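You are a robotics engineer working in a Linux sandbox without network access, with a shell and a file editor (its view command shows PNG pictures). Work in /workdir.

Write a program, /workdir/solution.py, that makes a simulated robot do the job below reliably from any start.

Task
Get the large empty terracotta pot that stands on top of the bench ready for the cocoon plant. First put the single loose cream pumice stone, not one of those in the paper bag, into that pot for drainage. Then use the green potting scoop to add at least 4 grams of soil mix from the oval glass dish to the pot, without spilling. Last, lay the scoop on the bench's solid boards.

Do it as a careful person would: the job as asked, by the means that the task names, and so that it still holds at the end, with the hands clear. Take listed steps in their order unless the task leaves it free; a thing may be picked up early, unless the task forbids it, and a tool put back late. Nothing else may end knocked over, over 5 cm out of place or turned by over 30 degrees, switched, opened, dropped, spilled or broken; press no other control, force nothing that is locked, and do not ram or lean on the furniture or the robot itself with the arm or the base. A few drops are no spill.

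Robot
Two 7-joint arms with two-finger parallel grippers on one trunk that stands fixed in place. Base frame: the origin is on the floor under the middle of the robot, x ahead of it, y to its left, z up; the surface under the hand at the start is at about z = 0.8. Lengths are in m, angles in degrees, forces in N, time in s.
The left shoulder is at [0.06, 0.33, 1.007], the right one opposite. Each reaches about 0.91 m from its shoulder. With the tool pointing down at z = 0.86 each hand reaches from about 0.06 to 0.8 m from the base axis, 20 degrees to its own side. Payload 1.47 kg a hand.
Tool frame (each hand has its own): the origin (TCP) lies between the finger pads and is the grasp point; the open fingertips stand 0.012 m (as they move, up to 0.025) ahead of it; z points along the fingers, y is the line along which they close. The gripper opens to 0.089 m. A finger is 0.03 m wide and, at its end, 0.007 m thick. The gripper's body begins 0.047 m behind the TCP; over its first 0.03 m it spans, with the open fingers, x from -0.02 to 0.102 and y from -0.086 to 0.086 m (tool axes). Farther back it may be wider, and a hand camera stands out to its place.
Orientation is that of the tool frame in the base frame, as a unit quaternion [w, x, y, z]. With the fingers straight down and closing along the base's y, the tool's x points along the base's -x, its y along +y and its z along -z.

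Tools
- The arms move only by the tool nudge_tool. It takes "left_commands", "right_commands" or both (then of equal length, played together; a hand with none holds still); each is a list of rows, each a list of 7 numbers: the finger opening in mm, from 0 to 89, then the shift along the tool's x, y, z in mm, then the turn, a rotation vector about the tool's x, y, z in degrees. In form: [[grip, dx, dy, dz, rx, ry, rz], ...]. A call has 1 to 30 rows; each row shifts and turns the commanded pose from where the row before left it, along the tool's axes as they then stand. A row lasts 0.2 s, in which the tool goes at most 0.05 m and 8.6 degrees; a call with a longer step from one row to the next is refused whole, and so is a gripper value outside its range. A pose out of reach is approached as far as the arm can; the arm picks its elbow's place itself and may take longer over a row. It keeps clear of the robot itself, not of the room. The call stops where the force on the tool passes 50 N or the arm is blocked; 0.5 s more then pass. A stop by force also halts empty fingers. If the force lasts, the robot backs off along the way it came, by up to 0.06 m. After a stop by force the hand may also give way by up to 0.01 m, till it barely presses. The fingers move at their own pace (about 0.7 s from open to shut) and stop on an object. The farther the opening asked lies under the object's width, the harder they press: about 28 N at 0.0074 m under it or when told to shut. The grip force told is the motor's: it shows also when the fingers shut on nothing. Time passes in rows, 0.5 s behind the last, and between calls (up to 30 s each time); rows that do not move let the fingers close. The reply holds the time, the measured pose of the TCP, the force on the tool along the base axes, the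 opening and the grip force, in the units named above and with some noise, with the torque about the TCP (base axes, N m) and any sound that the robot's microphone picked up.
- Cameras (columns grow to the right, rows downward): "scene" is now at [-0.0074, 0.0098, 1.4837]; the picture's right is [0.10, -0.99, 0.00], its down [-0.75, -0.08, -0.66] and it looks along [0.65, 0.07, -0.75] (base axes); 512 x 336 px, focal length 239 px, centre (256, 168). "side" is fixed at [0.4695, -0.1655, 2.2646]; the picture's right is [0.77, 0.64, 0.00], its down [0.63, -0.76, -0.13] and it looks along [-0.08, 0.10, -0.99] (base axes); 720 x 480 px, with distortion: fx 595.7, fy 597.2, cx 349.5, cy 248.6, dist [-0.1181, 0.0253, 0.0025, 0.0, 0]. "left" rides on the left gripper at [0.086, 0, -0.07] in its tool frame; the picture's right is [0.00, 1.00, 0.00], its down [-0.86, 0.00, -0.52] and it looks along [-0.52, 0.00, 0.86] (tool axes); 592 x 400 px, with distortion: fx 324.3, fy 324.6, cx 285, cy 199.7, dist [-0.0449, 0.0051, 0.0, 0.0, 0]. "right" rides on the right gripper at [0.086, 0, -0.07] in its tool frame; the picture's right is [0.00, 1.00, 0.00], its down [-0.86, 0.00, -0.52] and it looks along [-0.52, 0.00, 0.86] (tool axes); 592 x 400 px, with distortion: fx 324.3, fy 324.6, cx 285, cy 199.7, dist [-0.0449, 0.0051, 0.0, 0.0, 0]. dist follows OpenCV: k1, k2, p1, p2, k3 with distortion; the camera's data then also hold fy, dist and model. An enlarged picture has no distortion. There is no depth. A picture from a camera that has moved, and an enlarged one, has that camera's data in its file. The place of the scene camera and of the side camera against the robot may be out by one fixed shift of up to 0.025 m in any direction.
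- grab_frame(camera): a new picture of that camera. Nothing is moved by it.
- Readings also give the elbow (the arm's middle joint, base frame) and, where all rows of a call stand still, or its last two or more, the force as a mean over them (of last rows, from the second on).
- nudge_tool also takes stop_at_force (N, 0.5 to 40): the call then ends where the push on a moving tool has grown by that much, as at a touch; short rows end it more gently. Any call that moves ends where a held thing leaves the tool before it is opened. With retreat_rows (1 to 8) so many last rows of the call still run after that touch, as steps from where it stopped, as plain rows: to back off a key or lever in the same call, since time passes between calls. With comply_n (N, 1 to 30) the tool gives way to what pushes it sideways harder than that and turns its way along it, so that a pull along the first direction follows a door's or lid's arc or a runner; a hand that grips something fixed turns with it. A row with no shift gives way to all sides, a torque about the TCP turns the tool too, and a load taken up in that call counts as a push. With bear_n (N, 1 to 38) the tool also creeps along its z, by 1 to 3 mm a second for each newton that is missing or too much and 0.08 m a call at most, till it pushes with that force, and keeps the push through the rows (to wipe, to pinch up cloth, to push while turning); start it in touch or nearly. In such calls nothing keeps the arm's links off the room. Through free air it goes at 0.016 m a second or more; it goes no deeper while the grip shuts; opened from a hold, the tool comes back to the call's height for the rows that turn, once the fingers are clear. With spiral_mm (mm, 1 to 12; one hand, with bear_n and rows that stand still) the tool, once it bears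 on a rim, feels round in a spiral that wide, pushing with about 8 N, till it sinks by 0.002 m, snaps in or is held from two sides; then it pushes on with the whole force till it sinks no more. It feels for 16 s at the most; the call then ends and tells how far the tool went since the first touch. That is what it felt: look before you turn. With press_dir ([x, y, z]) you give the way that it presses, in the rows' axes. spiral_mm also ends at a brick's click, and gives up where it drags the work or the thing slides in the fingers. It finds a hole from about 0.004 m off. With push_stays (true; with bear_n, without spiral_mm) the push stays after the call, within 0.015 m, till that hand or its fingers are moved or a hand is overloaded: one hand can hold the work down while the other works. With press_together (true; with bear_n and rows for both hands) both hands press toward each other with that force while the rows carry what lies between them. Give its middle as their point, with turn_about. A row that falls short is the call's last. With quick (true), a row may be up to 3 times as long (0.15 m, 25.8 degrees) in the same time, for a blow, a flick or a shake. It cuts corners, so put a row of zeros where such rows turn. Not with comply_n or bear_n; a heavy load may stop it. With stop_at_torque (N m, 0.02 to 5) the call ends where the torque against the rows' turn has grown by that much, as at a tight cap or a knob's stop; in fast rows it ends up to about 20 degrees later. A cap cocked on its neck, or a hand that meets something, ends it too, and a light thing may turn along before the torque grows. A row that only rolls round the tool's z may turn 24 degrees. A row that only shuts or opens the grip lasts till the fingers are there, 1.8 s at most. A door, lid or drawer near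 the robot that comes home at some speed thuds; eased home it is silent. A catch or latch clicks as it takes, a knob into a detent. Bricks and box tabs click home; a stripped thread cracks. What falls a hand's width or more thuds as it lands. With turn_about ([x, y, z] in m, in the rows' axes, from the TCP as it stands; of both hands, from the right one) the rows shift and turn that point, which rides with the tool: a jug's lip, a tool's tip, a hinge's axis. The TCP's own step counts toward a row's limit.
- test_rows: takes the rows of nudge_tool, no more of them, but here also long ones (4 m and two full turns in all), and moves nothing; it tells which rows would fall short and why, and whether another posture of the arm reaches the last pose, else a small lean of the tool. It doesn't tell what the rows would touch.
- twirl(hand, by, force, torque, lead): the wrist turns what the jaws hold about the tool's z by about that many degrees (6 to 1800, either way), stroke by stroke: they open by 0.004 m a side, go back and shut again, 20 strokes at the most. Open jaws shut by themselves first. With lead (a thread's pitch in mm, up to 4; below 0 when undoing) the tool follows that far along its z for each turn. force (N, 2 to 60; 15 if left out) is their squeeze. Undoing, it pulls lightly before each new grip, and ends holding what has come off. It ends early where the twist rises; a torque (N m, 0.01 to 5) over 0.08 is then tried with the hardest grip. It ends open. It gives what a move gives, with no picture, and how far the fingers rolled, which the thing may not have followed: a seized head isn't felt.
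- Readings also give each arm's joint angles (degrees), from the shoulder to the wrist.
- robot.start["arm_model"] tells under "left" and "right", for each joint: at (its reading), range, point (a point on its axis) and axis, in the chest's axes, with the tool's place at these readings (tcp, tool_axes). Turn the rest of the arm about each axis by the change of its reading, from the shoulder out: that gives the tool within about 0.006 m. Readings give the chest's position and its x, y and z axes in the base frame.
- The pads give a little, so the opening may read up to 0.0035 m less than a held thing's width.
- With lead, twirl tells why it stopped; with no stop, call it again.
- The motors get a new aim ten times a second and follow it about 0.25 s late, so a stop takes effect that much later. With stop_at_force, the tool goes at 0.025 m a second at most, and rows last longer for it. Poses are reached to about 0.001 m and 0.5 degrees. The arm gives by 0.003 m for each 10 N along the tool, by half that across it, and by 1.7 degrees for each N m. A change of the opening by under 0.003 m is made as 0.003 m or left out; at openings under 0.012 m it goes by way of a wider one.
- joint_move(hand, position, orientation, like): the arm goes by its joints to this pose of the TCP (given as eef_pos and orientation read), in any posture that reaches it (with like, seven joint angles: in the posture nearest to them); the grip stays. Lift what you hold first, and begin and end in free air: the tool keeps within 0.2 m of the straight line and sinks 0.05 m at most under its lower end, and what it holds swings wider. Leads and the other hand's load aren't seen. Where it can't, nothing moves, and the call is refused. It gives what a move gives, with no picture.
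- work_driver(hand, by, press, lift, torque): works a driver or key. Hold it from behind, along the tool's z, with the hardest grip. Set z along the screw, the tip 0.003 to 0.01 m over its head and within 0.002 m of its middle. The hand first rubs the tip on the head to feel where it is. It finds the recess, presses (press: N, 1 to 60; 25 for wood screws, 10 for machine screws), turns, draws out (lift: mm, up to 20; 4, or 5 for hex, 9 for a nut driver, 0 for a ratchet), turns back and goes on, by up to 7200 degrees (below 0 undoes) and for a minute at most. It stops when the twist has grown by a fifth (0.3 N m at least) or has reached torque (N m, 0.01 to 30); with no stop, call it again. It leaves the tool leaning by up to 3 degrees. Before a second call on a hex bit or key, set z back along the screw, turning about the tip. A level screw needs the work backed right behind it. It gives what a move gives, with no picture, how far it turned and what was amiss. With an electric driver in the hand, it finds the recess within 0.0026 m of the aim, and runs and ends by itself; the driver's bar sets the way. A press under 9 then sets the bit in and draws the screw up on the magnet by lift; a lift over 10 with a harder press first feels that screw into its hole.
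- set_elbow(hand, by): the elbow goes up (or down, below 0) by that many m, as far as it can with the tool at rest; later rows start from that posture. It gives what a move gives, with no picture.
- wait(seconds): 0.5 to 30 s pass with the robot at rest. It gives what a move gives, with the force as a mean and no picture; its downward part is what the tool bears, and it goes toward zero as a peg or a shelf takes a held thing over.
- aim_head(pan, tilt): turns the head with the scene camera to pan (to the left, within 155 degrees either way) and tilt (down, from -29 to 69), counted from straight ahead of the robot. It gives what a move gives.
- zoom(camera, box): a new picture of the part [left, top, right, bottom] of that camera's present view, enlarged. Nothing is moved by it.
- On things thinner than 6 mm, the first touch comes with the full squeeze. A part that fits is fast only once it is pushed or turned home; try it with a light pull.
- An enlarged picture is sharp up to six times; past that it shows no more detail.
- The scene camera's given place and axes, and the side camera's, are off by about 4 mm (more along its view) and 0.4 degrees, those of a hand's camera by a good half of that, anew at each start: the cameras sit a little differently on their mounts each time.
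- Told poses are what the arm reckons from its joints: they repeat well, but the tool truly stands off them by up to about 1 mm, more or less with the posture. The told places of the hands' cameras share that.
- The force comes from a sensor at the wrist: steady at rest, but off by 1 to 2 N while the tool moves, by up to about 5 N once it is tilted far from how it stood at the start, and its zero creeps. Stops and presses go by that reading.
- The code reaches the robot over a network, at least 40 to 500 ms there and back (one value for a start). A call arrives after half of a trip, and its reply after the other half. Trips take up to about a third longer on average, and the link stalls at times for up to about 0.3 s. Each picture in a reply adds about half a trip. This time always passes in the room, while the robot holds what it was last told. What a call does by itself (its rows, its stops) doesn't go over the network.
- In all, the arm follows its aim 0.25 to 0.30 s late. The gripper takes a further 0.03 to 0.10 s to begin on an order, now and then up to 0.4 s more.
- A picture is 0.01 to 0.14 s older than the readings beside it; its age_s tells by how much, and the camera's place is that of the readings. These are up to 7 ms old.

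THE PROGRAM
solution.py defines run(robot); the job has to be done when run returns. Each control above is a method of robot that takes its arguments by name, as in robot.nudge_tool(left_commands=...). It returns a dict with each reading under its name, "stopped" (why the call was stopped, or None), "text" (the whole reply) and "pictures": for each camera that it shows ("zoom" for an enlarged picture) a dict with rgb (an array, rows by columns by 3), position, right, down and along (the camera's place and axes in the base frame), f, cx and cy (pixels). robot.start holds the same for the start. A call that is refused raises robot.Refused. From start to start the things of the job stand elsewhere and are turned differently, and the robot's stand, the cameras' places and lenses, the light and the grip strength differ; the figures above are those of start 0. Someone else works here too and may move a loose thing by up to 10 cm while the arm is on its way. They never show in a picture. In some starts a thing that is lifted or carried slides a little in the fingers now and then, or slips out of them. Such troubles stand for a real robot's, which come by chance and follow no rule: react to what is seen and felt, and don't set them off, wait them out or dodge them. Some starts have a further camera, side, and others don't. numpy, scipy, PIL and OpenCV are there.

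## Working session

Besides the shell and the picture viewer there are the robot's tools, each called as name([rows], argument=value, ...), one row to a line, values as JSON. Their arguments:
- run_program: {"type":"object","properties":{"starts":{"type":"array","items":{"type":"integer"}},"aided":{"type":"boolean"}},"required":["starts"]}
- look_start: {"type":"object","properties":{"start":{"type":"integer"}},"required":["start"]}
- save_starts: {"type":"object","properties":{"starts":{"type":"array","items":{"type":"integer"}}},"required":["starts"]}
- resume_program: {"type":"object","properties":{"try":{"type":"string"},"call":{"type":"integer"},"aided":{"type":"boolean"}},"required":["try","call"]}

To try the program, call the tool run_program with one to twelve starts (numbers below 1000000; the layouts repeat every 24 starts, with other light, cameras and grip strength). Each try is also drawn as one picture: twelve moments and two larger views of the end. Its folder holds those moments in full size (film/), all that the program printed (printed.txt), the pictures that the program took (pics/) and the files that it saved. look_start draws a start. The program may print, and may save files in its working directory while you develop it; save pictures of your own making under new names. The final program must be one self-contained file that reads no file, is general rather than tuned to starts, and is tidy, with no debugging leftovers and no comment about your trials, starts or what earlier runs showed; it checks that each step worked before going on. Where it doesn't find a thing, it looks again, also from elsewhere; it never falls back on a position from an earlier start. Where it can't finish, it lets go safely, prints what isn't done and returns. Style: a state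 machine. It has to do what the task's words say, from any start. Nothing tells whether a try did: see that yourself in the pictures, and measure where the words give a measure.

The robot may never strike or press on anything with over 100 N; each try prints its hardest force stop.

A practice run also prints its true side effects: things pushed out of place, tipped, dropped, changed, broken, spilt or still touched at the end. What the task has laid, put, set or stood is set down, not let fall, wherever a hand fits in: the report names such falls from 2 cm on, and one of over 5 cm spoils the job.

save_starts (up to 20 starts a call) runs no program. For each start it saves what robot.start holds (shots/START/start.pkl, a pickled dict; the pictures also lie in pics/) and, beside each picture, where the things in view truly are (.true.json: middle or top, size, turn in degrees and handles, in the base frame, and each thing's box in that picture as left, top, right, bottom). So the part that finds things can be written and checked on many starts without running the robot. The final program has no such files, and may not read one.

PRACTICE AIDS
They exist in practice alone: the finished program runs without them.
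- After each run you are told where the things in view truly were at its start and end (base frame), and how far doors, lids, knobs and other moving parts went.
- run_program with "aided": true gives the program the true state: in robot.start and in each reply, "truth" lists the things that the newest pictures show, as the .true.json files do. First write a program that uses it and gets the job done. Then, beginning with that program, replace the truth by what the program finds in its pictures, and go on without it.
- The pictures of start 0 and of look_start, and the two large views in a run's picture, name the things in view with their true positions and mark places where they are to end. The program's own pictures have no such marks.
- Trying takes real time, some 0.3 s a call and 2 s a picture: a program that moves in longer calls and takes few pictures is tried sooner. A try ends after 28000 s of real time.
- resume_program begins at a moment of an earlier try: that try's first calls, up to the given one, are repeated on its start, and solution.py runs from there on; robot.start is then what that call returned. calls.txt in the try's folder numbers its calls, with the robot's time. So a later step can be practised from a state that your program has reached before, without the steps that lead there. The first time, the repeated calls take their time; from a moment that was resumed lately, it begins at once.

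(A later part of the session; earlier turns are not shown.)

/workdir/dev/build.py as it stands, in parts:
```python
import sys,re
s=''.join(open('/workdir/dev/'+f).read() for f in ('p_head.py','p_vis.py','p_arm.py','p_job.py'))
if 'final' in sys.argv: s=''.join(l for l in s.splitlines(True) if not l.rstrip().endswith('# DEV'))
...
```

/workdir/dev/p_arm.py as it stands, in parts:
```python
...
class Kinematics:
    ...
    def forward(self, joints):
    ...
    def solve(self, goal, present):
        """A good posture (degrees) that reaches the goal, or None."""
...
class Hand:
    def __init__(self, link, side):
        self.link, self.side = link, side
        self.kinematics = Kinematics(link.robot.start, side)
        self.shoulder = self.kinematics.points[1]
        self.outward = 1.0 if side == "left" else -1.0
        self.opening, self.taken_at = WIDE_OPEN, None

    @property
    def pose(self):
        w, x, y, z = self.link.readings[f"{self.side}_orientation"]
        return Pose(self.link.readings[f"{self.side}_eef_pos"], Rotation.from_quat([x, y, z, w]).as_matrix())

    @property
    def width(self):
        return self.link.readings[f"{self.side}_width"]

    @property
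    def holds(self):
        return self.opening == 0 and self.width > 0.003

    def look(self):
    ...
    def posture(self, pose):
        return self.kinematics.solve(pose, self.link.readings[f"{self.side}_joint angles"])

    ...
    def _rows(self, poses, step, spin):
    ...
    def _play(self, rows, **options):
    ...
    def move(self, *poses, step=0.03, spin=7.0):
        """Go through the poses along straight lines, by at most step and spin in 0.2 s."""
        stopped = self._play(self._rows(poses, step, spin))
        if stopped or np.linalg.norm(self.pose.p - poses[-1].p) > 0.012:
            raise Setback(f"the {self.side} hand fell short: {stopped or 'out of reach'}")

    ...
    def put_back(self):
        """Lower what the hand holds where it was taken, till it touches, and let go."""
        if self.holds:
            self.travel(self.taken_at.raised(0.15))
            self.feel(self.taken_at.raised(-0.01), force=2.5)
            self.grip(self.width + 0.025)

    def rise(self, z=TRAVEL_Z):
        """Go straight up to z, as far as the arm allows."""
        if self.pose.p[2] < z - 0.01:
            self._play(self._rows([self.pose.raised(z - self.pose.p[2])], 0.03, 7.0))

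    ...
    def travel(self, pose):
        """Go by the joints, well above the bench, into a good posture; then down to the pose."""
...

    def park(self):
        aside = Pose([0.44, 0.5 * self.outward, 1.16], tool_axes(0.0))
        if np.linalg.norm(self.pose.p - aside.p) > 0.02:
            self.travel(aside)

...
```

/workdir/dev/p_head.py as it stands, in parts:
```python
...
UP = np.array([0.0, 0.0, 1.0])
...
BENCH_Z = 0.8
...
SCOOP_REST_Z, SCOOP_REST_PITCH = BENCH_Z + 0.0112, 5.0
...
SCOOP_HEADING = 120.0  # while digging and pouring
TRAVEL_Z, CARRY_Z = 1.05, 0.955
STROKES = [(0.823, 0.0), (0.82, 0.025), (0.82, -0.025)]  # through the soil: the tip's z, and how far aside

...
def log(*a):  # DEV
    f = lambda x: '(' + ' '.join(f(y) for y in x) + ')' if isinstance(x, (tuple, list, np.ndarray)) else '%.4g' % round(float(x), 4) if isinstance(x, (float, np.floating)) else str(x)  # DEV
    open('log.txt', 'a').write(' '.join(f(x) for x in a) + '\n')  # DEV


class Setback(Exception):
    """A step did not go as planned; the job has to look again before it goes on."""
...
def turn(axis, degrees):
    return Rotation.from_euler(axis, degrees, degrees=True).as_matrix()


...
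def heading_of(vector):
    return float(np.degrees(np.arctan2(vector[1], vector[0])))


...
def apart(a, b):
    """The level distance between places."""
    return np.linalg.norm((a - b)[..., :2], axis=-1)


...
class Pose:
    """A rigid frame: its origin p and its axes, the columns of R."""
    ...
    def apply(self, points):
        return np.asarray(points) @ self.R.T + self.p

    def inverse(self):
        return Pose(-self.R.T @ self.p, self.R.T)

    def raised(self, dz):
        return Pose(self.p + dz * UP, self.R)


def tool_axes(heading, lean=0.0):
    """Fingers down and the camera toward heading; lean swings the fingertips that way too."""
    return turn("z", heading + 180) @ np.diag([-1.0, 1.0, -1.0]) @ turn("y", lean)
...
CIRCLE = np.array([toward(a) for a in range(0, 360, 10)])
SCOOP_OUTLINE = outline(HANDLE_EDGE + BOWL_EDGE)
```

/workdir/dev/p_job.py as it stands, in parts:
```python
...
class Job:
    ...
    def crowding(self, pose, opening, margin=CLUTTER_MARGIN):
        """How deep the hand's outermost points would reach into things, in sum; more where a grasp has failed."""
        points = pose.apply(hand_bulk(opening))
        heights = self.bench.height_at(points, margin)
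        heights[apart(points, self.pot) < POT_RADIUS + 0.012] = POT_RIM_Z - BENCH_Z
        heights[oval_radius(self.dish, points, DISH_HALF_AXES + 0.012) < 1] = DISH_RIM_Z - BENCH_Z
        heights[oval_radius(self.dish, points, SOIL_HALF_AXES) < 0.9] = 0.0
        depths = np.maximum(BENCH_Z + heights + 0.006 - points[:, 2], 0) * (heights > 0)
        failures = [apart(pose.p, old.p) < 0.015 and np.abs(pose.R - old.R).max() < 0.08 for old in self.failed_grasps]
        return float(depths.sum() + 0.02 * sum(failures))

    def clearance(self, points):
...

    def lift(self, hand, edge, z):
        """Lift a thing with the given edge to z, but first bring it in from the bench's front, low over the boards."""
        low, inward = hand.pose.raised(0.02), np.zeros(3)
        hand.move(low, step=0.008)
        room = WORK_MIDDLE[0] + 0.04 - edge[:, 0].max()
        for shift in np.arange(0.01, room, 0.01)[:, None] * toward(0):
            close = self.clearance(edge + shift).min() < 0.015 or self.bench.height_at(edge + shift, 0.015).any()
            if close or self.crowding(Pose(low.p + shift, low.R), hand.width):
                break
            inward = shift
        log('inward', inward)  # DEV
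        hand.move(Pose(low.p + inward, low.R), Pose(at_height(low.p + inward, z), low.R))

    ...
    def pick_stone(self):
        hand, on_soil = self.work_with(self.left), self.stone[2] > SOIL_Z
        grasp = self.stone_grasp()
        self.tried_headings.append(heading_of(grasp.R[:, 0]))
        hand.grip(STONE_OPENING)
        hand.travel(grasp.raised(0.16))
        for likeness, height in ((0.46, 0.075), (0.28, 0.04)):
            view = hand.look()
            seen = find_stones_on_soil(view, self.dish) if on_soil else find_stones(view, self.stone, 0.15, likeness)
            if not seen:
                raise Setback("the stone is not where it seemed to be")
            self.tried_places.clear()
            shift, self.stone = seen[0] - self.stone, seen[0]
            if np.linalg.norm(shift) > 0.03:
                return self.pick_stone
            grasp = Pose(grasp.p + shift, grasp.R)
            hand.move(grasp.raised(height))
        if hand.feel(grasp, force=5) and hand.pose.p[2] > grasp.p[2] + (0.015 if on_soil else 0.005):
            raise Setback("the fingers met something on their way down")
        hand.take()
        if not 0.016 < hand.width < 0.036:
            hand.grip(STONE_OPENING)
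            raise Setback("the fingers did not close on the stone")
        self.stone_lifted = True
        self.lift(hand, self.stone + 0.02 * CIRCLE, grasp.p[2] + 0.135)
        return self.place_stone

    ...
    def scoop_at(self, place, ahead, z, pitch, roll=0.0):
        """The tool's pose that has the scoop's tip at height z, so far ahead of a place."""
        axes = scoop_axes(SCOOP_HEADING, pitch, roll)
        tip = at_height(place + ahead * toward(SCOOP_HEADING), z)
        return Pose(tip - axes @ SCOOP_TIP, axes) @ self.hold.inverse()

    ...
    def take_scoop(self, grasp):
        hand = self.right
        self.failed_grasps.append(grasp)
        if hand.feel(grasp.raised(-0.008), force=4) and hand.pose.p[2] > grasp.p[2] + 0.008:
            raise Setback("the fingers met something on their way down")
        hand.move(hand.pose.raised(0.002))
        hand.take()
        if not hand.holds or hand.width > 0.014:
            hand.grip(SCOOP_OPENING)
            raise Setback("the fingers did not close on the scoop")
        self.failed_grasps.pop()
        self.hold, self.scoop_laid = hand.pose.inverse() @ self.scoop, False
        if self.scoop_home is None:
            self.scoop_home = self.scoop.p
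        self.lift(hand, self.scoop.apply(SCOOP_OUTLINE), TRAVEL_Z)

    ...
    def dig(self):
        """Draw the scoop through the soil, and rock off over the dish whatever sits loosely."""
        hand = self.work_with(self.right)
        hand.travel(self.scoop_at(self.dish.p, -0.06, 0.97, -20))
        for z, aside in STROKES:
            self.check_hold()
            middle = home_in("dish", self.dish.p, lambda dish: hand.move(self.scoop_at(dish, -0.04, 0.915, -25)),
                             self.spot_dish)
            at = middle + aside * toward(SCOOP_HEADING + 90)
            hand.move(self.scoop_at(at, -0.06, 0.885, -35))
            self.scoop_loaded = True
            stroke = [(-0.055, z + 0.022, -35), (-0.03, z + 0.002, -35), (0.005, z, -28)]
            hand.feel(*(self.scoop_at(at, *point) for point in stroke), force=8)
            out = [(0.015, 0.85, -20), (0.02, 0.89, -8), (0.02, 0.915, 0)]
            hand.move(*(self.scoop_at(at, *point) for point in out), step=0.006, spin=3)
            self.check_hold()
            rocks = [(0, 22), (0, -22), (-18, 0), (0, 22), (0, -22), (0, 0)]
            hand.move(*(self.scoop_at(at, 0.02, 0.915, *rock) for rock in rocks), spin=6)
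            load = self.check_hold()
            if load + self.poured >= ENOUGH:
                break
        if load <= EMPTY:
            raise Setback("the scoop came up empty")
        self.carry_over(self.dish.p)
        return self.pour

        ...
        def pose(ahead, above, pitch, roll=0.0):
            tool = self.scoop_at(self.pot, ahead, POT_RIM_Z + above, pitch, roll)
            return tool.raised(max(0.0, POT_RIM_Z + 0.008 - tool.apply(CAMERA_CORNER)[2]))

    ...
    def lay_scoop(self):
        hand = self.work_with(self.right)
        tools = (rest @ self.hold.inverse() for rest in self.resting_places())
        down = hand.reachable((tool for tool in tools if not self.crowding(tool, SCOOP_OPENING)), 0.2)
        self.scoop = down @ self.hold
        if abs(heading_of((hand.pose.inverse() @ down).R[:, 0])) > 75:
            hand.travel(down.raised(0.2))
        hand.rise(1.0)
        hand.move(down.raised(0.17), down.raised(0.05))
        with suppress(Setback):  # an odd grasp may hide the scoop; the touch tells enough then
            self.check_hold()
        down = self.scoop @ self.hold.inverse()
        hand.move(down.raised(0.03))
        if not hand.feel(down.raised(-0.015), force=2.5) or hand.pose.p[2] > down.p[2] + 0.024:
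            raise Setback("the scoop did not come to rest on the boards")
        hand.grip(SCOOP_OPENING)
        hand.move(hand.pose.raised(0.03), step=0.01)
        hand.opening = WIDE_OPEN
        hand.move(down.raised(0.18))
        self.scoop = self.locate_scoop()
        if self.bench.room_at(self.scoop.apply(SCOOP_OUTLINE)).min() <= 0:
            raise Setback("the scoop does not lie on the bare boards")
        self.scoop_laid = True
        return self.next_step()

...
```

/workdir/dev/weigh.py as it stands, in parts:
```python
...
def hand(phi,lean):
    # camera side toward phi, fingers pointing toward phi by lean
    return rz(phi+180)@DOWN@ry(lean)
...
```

```bash
cd /workdir/dev; cat p_vis.py
```

```text
# ---------------------------------------------------------------- pictures

class Tones:
    """Logarithmic colour measures, which shade and exposure hardly change."""

    def __init__(self, rgb, blur=1.0):
        r, g, b = np.log(cv2.GaussianBlur(rgb, (0, 0), blur) + 5.0).transpose(2, 0, 1)
        self.light = (r + g + b) / 3
        self.red = r - g
        self.yellow = r - b
        self.green = np.minimum(g - (r + b) / 2, 2 * (g - np.maximum(r, b)) + 0.2)


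class View:
    """A picture with its camera."""

    def __init__(self, picture):
        self.rgb = np.asarray(picture["rgb"], np.float32)
        self.eye = np.array(picture["position"], float)
        self.axes = np.array([picture["right"], picture["down"], picture["along"]], float)
        self.focal = np.array([picture["f"], picture.get("fy", picture["f"])], float)
        self.centre = np.array([picture["cx"], picture["cy"]], float) - 0.5
        self.radial = np.array(picture.get("dist", (0.0, 0.0)), float)[:2]

    def _bulge(self, xy):
        r2 = np.minimum((xy ** 2).sum(-1, keepdims=True), 3.0)
        return 1 + self.radial[0] * r2 + self.radial[1] * r2 ** 2

    def pixels(self, points):
        local = (np.asarray(points) - self.eye) @ self.axes.T
        xy = local[..., :2] / np.maximum(local[..., 2:], 1e-3)
        return xy * self._bulge(xy) * self.focal + self.centre

    def rays(self, pixels):
        xy = seen = (np.asarray(pixels, float) - self.centre) / self.focal
        for _ in range(5):
            xy = seen / self._bulge(xy)
        return xy @ self.axes[:2] + self.axes[2]

    def on_plane(self, pixels, z):
        rays = self.rays(pixels)
        return self.eye + rays * ((z - self.eye[2]) / np.minimum(rays[..., 2:], -0.05))

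    def shows(self, pixels, margin=1):
        return ((pixels >= margin) & (pixels <= np.array(self.rgb.shape[1::-1]) - 1 - margin)).all(-1)


class Plan:
    """A view redrawn to scale on a level plane: rows run along x, columns along y."""

    def __init__(self, view, middle, half, step):
        self.step = step
        self.points = grid(middle, half, step)
        self.corner = self.points[0, 0]
        pixels = view.pixels(self.points).astype(np.float32)
        self.seen = view.shows(pixels)
        self.rgb = cv2.remap(view.rgb, pixels, None, cv2.INTER_LINEAR, borderMode=cv2.BORDER_REPLICATE)

    def place(self, cells):
        return self.corner + np.asarray(cells) @ (self.step * np.eye(2, 3))

    def cell(self, places):
        return (np.asarray(places)[..., :2] - self.corner[:2]) / self.step

    def disc(self, radius):
        return cv2.getStructuringElement(cv2.MORPH_ELLIPSE, (2 * int(round(radius / self.step)) + 1,) * 2)

    def opened(self, mask, radius):
        return cv2.morphologyEx(mask.astype(np.uint8), cv2.MORPH_OPEN, self.disc(radius)) > 0

    def closed(self, mask, radius):
        return cv2.morphologyEx(mask.astype(np.uint8), cv2.MORPH_CLOSE, self.disc(radius)) > 0

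    def within(self, place, radius):
        return apart(self.points, place) < radius

    def area(self, mask):
        return float(mask.sum()) * self.step ** 2

    def blobs(self, mask, least_area):
        labels, _ = ndimage.label(mask, np.ones((3, 3)))
        areas = np.bincount(labels.ravel()) * self.step ** 2
        return [labels == k for k in np.flatnonzero(areas >= least_area) if k]


def spread(points):
    """The middle of a patch of points, its half axes (long, short) as an ellipse, and its long direction."""
    values, vectors = np.linalg.eigh(np.cov(points[:, :2].T))
    return points.mean(0), 2 * np.sqrt(np.maximum(values[::-1], 0)), np.r_[vectors[:, 1], 0.0]


def hull(mask):
    filled = np.zeros(mask.shape, np.uint8)
    cv2.fillConvexPoly(filled, cv2.convexHull(cv2.findNonZero(mask.astype(np.uint8))), 1)
    return filled > 0


def sample(image, cells):
    return ndimage.map_coordinates(image, np.moveaxis(cells, -1, 0), order=1, mode="nearest")


# ---------------------------------------------------------------- finding things

def closed_path(gain):
    """The column for each row of gain that sums highest, going round and never jumping."""
    count = len(gain)
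    totals = [gain[0]]
    for k in range(1, 3 * count):
        totals.append(ndimage.maximum_filter1d(totals[-1], 3, mode="nearest") + gain[k % count])
    path = [int(totals[-1].argmax())]
    for total in totals[-2:count - 1:-1]:
        low = max(path[-1] - 1, 0)
        path.append(low + int(total[low:path[-1] + 2].argmax()))
    return np.array(path[::-1][:count])


def stone_likeness(tones, cell, inner):
    """How well a closed, sharp, stone-sized edge on plain ground runs round cell (1 mm), and its middle.
    The edge is sought from the inner-th radius on: farther out, it cannot be that of one lit facet."""
    spokes = np.array([toward(a)[:2] for a in range(0, 360, 10)])
    radii = np.arange(4, 42)
    for _ in range(3):
        web = cell + spokes[:, None] * radii[:, None]
        light, yellow = sample(tones.light, web), sample(tones.yellow, web)
        edges = np.abs(np.gradient(light, axis=1)) + 2 * np.gradient(yellow, axis=1)
        rim = inner + closed_path(np.minimum(edges[:, inner:18], 0.1))
        cell = cell + 2 * (spokes * radii[rim, None]).mean(0)
    sharp = np.sort(np.minimum(edges[np.arange(len(rim)), rim], 0.06))[:18].mean()
    arcs = (np.arange(0, 36, 2)[:, None] + np.arange(28)) % 36  # a part of the ground may lie off the bench
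    busy = np.median(edges[:, 26:].max(1)[arcs], axis=1) + np.median(np.abs(edges[:, :2]).max(1))
    ground = np.stack([0.3 * light[:, 24:].mean(1), yellow[:, 24:].mean(1)])[:, arcs]
    uneven = np.percentile(np.abs(ground - np.median(ground, axis=2, keepdims=True)).sum(0), 60, axis=1)
    widths = radii[rim].reshape(2, -1).sum(0)
    misfit = np.abs(widths - np.clip(widths, 22, 36)).mean()
    brighter = np.median(light[:, :4]) - np.median(light[:, 24:])
    if sharp < 0.018 or not -0.4 < brighter < 0.5:
        return 0.0, cell
    return sharp / (0.02 + (busy + uneven).min()) / (1 + misfit), cell


def find_stones(view, middle, half, least):
    """Places on the bench that may be the stone, which is greyer than the wood; the likeliest first."""
    plan = Plan(view, at_height(middle, BENCH_Z + STONE_MIDDLE), half, 0.001)
    tones, yellow = Tones(plan.rgb, 1.0), Tones(plan.rgb, 4.0).yellow
    around = [np.roll(yellow, tuple((25 * toward(a)[:2]).astype(int)), (0, 1)) for a in range(0, 360, 30)]
    greyer = np.partition(around, 3, axis=0)[3] - yellow
    peaks = (greyer == ndimage.maximum_filter(greyer, 21)) & (greyer > 0.02) & plan.seen
    rated = [stone_likeness(tones, cell, inner) for cell, inner in product(np.argwhere(peaks), (3, 7))]
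    rated.sort(key=lambda rating: -rating[0])
    log('stones', *[(l, plan.place(c)[:2]) for l, c in rated[:3]])  # DEV
    return [plan.place(cell) for likeness, cell in rated if likeness >= least]


def find_stones_on_soil(view, dish):
    """Places in the dish where the soil surrounds a pale patch that is far larger than a grain."""
    plan = Plan(view, at_height(dish.p, SOIL_Z + STONE_MIDDLE / 2), 0.2, 0.001)
    tones = Tones(plan.rgb, 1.0)
    soil = (oval_radius(dish, plan.points, SOIL_HALF_AXES) < 0.9) & plan.seen
    if not soil.any():
        return []
    pale = (tones.red < 0.6 * np.median(tones.red[soil])) & (tones.light > np.median(tones.light[soil]) + 0.2)
    patches = [patch for patch in plan.blobs(plan.opened(pale & plan.seen, 0.008), 2.5e-4)
               if plan.area(patch) < 9e-4 and soil[patch].mean() > 0.5]
    log('on soil', *[(1e4 * plan.area(p), plan.points[p].mean(0)) for p in patches])  # DEV
    return [plan.points[patch].mean(0) for patch in sorted(patches, key=np.sum, reverse=True)]


def find_pot(view, middle, half):
    """The place where most of the pot's silhouette borders on terracotta, or None."""
    red = Tones(view.rgb, 1.0).red
    outward = np.array([toward(a) for a in range(0, 360, 8)])
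    heights, radii = BENCH_Z + POT_PROFILE[:, 0], POT_PROFILE[:, 1]
    scales = (view.eye[2] - POT_RIM_Z) / (view.eye[2] - heights)

    def agreement(places, gap):
        reach = ((places - view.eye) @ outward.T)[..., None] + radii
        level = (reach * scales).argmax(-1)
        sides = []
        for offset in (-gap, gap):
            points = places[:, None] + outward * (radii[level] + offset)[..., None]
            points[..., 2] = heights[level]
            pixels = view.pixels(points)
            sides.append(np.where(view.shows(pixels), sample(red, pixels[..., ::-1]), np.nan))
        inner, outer = sides
        return np.nan_to_num(np.clip((inner - np.maximum(outer, 0.15)) / 0.25, 0, 1) * (inner > 0.35)).mean(1)

    place = at_height(middle, POT_RIM_Z)
    for span, step, gap in ((half, 0.006, 0.007), (0.01, 0.001, 0.003)):
        places = grid(place, span, step).reshape(-1, 3)
        scores = agreement(places, gap)
        if scores.max() < 0.3:
            return None
        near = (np.linalg.norm(places - places[scores.argmax()], axis=1) < 0.01) & (scores > 0.95 * scores.max())
        place = places[near].mean(0)
    log('pot', scores.max(), place)  # DEV
    return place


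def best_match(plan, weights, shape, border, headings):
    """Where a flat shape covers most of weights, with least just outside it: score, place and heading."""
    reach = int((np.abs(shape).max() * 1.05 + border) / plan.step) + 1
    best = (-1.0, None, None)
    for heading in headings:
        inside = np.zeros((2 * reach + 1,) * 2, np.uint8)
        corners = (shape @ turn("z", heading).T)[:, 1::-1] / plan.step + reach
        cv2.fillPoly(inside, [np.round(corners).astype(np.int32)], 1)
        outside = cv2.dilate(inside, plan.disc(border)) - inside
        kernel = (inside / inside.sum() - outside / outside.sum()).astype(np.float32)
        scores = cv2.filter2D(weights.astype(np.float32), -1, kernel, borderType=cv2.BORDER_CONSTANT)
        if scores.max() > best[0]:
            best = (scores.max(), plan.place(np.unravel_index(scores.argmax(), scores.shape)), heading)
    return best


def find_dish(view, middle, half):
    """The oval of grainy, brown soil: its middle and the heading of its length, or None."""
    plan = Plan(view, at_height(middle, SOIL_Z), half, 0.002)
    fine, smooth = Tones(plan.rgb, 1.0), Tones(plan.rgb, 3.0)
    grainy = cv2.GaussianBlur(np.abs(fine.light - smooth.light), (0, 0), 2)
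    brown = smooth.red - np.median(smooth.red[plan.seen])
    soil = np.clip((grainy - 0.02) / 0.03, 0, 1) * np.clip(brown / 0.06, 0, 1) * (brown < 0.38) * plan.seen
    score, place, heading = best_match(plan, soil, CIRCLE * SOIL_HALF_AXES, 0.02, range(0, 180, 10))
    log('dish', score, place, heading)  # DEV
    return Pose(place, turn("z", heading)) if score > 0.35 else None


def find_scoop(view, middle, half):
    """The green shape of the scoop, taken to lie on the boards, or None."""
    plan = Plan(view, at_height(middle, SCOOP_REST_Z), half, 0.002)
    green = (Tones(plan.rgb, 0.7).green > GREEN) & plan.seen
    score, place, heading = best_match(plan, green, SCOOP_OUTLINE, 0.016, range(0, 360, 5))
    log('scoop', score, place, heading)  # DEV
    return lying_scoop(place, heading) if score > 0.45 else None


def sight_scoop(view, near):
    """Points in line with the handle's end and with the bowl of a scoop that lies any way."""
    plan = Plan(view, at_height(near, SOIL_Z), 0.22, 0.001)
    green = plan.closed((Tones(plan.rgb, 1.0).green > GREEN) & plan.seen, 0.004)
    sights = []
    for patch in plan.blobs(green, 10e-4):
        points = plan.points[patch]
        middle, (length, width), direction = spread(points)
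        along = (points - middle) @ direction
        along *= np.sign((along ** 3).sum())
        log('patch', 1e4 * plan.area(patch), middle, length, width)  # DEV
        if 2.5 * width < length < 0.16 and apart(middle, near) < 0.13:
            sights.append(np.array([points[along > along.max() - 0.003].mean(0), middle]))
    if not sights:
        raise Setback("the scoop is not there")
    return min(sights, key=lambda sight: apart(sight[1], near))


def triangulate_scoop(views, sights):
    """The scoop's pose from two sights of it, by cameras that stand apart across its length."""
    normals = [np.cross(*(sight - view.eye)) for view, sight in zip(views, sights)]
    axis = np.cross(*normals)
    axis *= np.sign(axis @ (sights[0][1] - sights[0][0])) / np.linalg.norm(axis)
    ray = sights[0][0] - views[0].eye
    end = views[0].eye + ray * (normals[1] @ (views[1].eye - views[0].eye)) / (normals[1] @ ray)
    log('placed', end + SCOOP_TIP[0] * axis, heading_of(axis), pitch_of(axis))  # DEV
    if not BENCH_Z - 0.01 < end[2] < BENCH_Z + 0.2:
        raise Setback("it is not clear how the scoop lies")
    return Pose(end + SCOOP_TIP[0] * axis, scoop_axes(heading_of(axis), pitch_of(axis)))


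def fit_scoop(view, guess, slack):
    """Lay the scoop's outline on the green edges in the view. Slack tells how far the guess may be
    out, along and about the scoop's axes. Gives the pose and the share of the outline that fits."""
    green = (Tones(view.rgb, 1.0).green > GREEN).astype(np.uint8)
    green = cv2.morphologyEx(green, cv2.MORPH_OPEN, np.ones((3, 3)))
    depth = cv2.distanceTransform(green, cv2.DIST_L2, 5) - cv2.distanceTransform(1 - green, cv2.DIST_L2, 5)
    depth = cv2.GaussianBlur(depth, (0, 0), 1.0)

    def posed(x):
        change = x * slack
        return guess @ Pose(change[:3], Rotation.from_rotvec(change[3:], degrees=True).as_matrix())

    def misses(x):
        points = posed(x).apply(SCOOP_OUTLINE)
        pixels = view.pixels(points)
        metres = np.linalg.norm(points - view.eye, axis=1) / view.focal[0]
        return np.where(view.shows(pixels), sample(depth, pixels[:, ::-1]) * metres, 0.0015)

    def residuals(x, scale):
        miss = misses(x) / scale
        return np.r_[miss / np.sqrt(1 + miss ** 2), x]

    fits = []
    for slide in (0.0, -0.8, 0.8):
        x = np.array([slide, 0, 0, 0, 0, 0])
        for scale in (0.003, 0.001):
            fit = least_squares(residuals, x, args=(scale,), max_nfev=25)
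            x = fit.x
        fits.append((fit.cost, tuple(x)))
    x = np.array(min(fits)[1])
    return posed(x), float((np.abs(misses(x)) < 0.002).mean())


def soil_in_bowl(view, scoop, tool):
    """The area of the bowl that soil covers ahead of the fingers; what lies beyond the picture counts like its edge."""
    points = grid(np.array([0.058, 0.0, -0.005]), (0.033, 0.016), 0.001)
    pixels = view.pixels(scoop.apply(points))
    covered = sample(Tones(view.rgb, 1.0).green, pixels[..., ::-1]) < 0.5 * GREEN
    inside = np.abs(points[..., 1]) < np.interp(points[..., 0], *np.transpose(BOWL_EDGE)) - 0.004
    ahead = pixels[..., 1] < view.pixels(tool.apply([0.02, 0.0, FINGERTIPS]))[1]
    return float((covered & inside & ahead).sum()) * 0.001 ** 2


class PotFloor:
    """The floor of the pot, seen from above."""

    def __init__(self, view, pot):
        self.plan = Plan(view, at_height(pot, POT_FLOOR_Z + 0.008), 0.06, 0.0005)
        self.tones = Tones(self.plan.rgb, 2.5)
        self.floor = self.plan.within(pot, 0.045)

    def stone_area(self):
        clay = np.median(self.tones.red[~self.floor])
        pale = (self.tones.red < 0.6 * clay) & (self.tones.light > np.median(self.tones.light[self.floor]))
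        return self.plan.area(self.plan.opened(pale & self.floor, 0.006))

    def soil_area(self, before):
        """The area that has become duller and darker, against the pot's wall, since the earlier view."""
        duller = before.tones.red - self.tones.red + 0.3 * (before.tones.light - self.tones.light)
        soil = (duller - np.median(duller[~self.floor]) > 0.13) & self.floor
        return self.plan.area(self.plan.opened(soil, 0.002))


class Bench:
    """Where the solid boards lie bare and how tall the clutter may be, leaving out the given things."""

    def __init__(self, view, things):
        self.plan = plan = Plan(view, WORK_MIDDLE, (0.35, 0.8), 0.003)
        without_seams = cv2.medianBlur(cv2.morphologyEx(plan.rgb, cv2.MORPH_CLOSE, np.ones((3, 1))), 5)
        tones = Tones(without_seams, 0.8)
        middle = plan.within(WORK_MIDDLE, 0.5) & (np.abs(plan.points[..., 0] - WORK_MIDDLE[0]) < 0.15)
        light, red, yellow = (t - np.median(t[middle]) for t in (tones.light, tones.red, tones.yellow))
        edge = sum(np.hypot(*np.gradient(t)) for t in (light, 2 * yellow))
        plain = (edge < 0.035) & (light > -0.6) & (np.abs(red) < 0.1) & (np.abs(yellow) < 0.18) & plan.seen
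        boards, covered = self._wide_parts(plain), np.zeros(plain.shape, np.uint8)
        for points in things:
            cells = plan.cell(view.on_plane(view.pixels(points), BENCH_Z))
            cv2.fillConvexPoly(covered, cv2.convexHull(cells[:, ::-1].astype(np.int32)), 1)
        top, far = hull(boards), plan.points[..., 0] > WORK_MIDDLE[0]
        covered = top & (cv2.dilate(covered, plan.disc(0.021)) > 0)
        between = self._wide_parts(plain | covered) & ~far  # farther off, the things may hide the foot of clutter
        bare = plan.closed(boards | covered | between, 0.006)
        self.room = ndimage.distance_transform_edt(bare) * plan.step
        clutter = plan.opened(~bare & (top | far), 0.018)
        bulk = ndimage.maximum_filter(ndimage.distance_transform_edt(clutter), 15) * plan.step
        self.heights = np.minimum(3 * bulk, TALLEST_CLUTTER) * clutter

    def _wide_parts(self, mask):
        wide = self.plan.blobs(self.plan.opened(self.plan.closed(mask, 0.003), 0.021), 0.03)
        if not wide:
            raise Setback("the bench's boards are not in view")
        return np.any(wide, axis=0)

    def room_at(self, points):
        return sample(self.room, self.plan.cell(points))

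    def surrounds(self, place):
        return (self.room_at(place + 0.035 * CIRCLE) > 0).mean() > 0.45

    def height_at(self, points, margin):
        return sample(self.heights, self.plan.cell(points[:, None] + margin * CIRCLE[::4])).max(1)
```

View /workdir/start0/pics/000_scene.png

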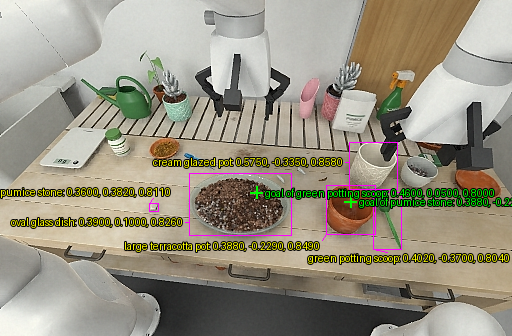

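```bash
cd /workdir; rm -rf dev_bak4; cp -r dev dev_bak4; cd dev; python - <<'EOF'
import re
def sub(fn, old, new):
    s = open(fn).read()
    assert s.count(old) == 1, (fn, old, s.count(old))
    open(fn, 'w').write(s.replace(old, new))

sub('p_head.py', '''        return Pose(self.p + dz * UP, self.R)
''', '''        return Pose(self.p + dz * UP, self.R)

    def resembles(self, other):
        return np.linalg.norm(self.p - other.p) < 0.015 and np.abs(self.R - other.R).max() < 0.08
''')
sub('p_head.py', '''TRAVEL_Z, CARRY_Z = 1.05, 0.955
''', '''TRAVEL_Z = 1.05  # of an empty hand
CARRY_Z = 0.955  # of a held thing: just over all that stands on the boards
''')

sub('p_arm.py', '''    @property
    def holds(self):''', '''    @property
    def joints(self):
        return self.link.readings[f"{self.side}_joint angles"]

    @property
    def holds(self):''')
sub('p_arm.py', '''self.kinematics.solve(pose, self.link.readings[f"{self.side}_joint angles"])''', '''self.kinematics.solve(pose, self.joints)''')
sub('p_arm.py', '''            self.travel(self.taken_at.raised(0.15))
''', '''            self.carry(self.taken_at.raised(CARRY_Z - BENCH_Z))
''')
sub('p_arm.py', '''    def park(self):''', '''    def carry(self, pose):
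        """Go straight to a pose, turning the way round that suits the wrist; if that falls short, by the joints."""
        ends, joints = (self.pose, pose), self.posture(pose)
        if joints:
            halfway = self.kinematics.forward(np.radians(np.add(self.joints, joints) / 2))[0]
            turned = [turn("z", heading_of(halfway.R[:, 1]) - heading_of(end.R[:, 1])) @ end.R for end in ends]
            midway = Pose((self.pose.p + pose.p) / 2, Rotation.from_matrix(turned).mean().as_matrix())
            log('carry', joints)  # DEV
            if stopped := self._play(self._rows([midway, pose], 0.03, 7.0)):
                raise Setback(f"the {self.side} hand was stopped on its way: {stopped}")
        if not self.pose.resembles(pose):
            log('!! carry fell short')  # DEV
            self.travel(pose)

    def park(self):''')

sub('p_job.py', '''        failures = [apart(pose.p, old.p) < 0.015 and np.abs(pose.R - old.R).max() < 0.08 for old in self.failed_grasps]
        return float(depths.sum() + 0.02 * sum(failures))
''', '''        return float(depths.sum() + 0.02 * sum(map(pose.resembles, self.failed_grasps)))
''')
sub('p_job.py', '''    def lift(self, hand, edge, z):
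        """Lift a thing with the given edge to z, but first bring it in from the bench's front, low over the boards."""
''', '''    def lift(self, hand, edge):
        """Lift a thing with the given edge, but first bring it in from the bench's front, low over the boards."""
        z = hand.pose.p[2] + CARRY_Z - edge[:, 2].min()
''')
sub('p_job.py', '''self.lift(hand, self.stone + 0.02 * CIRCLE, grasp.p[2] + 0.135)''', '''self.lift(hand, self.stone + 0.02 * CIRCLE)''')
sub('p_job.py', '''self.lift(hand, self.scoop.apply(SCOOP_OUTLINE), TRAVEL_Z)''', '''self.lift(hand, self.scoop.apply(SCOOP_OUTLINE))''')
sub('p_job.py', '''        hand.travel(self.scoop_at(self.dish.p, -0.06, 0.97, -20))
''', '''        hand.carry(self.scoop_at(self.dish.p, 0.0, CARRY_Z, 0))
''')
sub('p_job.py', '''        if abs(heading_of((hand.pose.inverse() @ down).R[:, 0])) > 75:
            hand.travel(down.raised(0.2))
        hand.rise(1.0)
        hand.move(down.raised(0.17), down.raised(0.05))
''', '''        hand.carry(down.raised(CARRY_Z - SCOOP_REST_Z))
        hand.move(down.raised(0.05))
''')
EOF
python --version; python build.py; python -c "
import ast;ast.parse(open('/workdir/solution.py').read())"; cat build.py
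```

```text
Python 3.13.15
1268 lines
import sys,re
s=''.join(open('/workdir/dev/'+f).read() for f in ('p_head.py','p_vis.py','p_arm.py','p_job.py'))
if 'final' in sys.argv: s=''.join(l for l in s.splitlines(True) if not l.rstrip().endswith('# DEV'))
for a in sys.argv[1:]:
    if a.endswith('.py'): s+='\n\n'+open('/workdir/dev/'+a).read()
compile(s,'solution.py','exec'); open('/workdir/solution.py','w').write(s); print(s.count('\n'),'lines')
```

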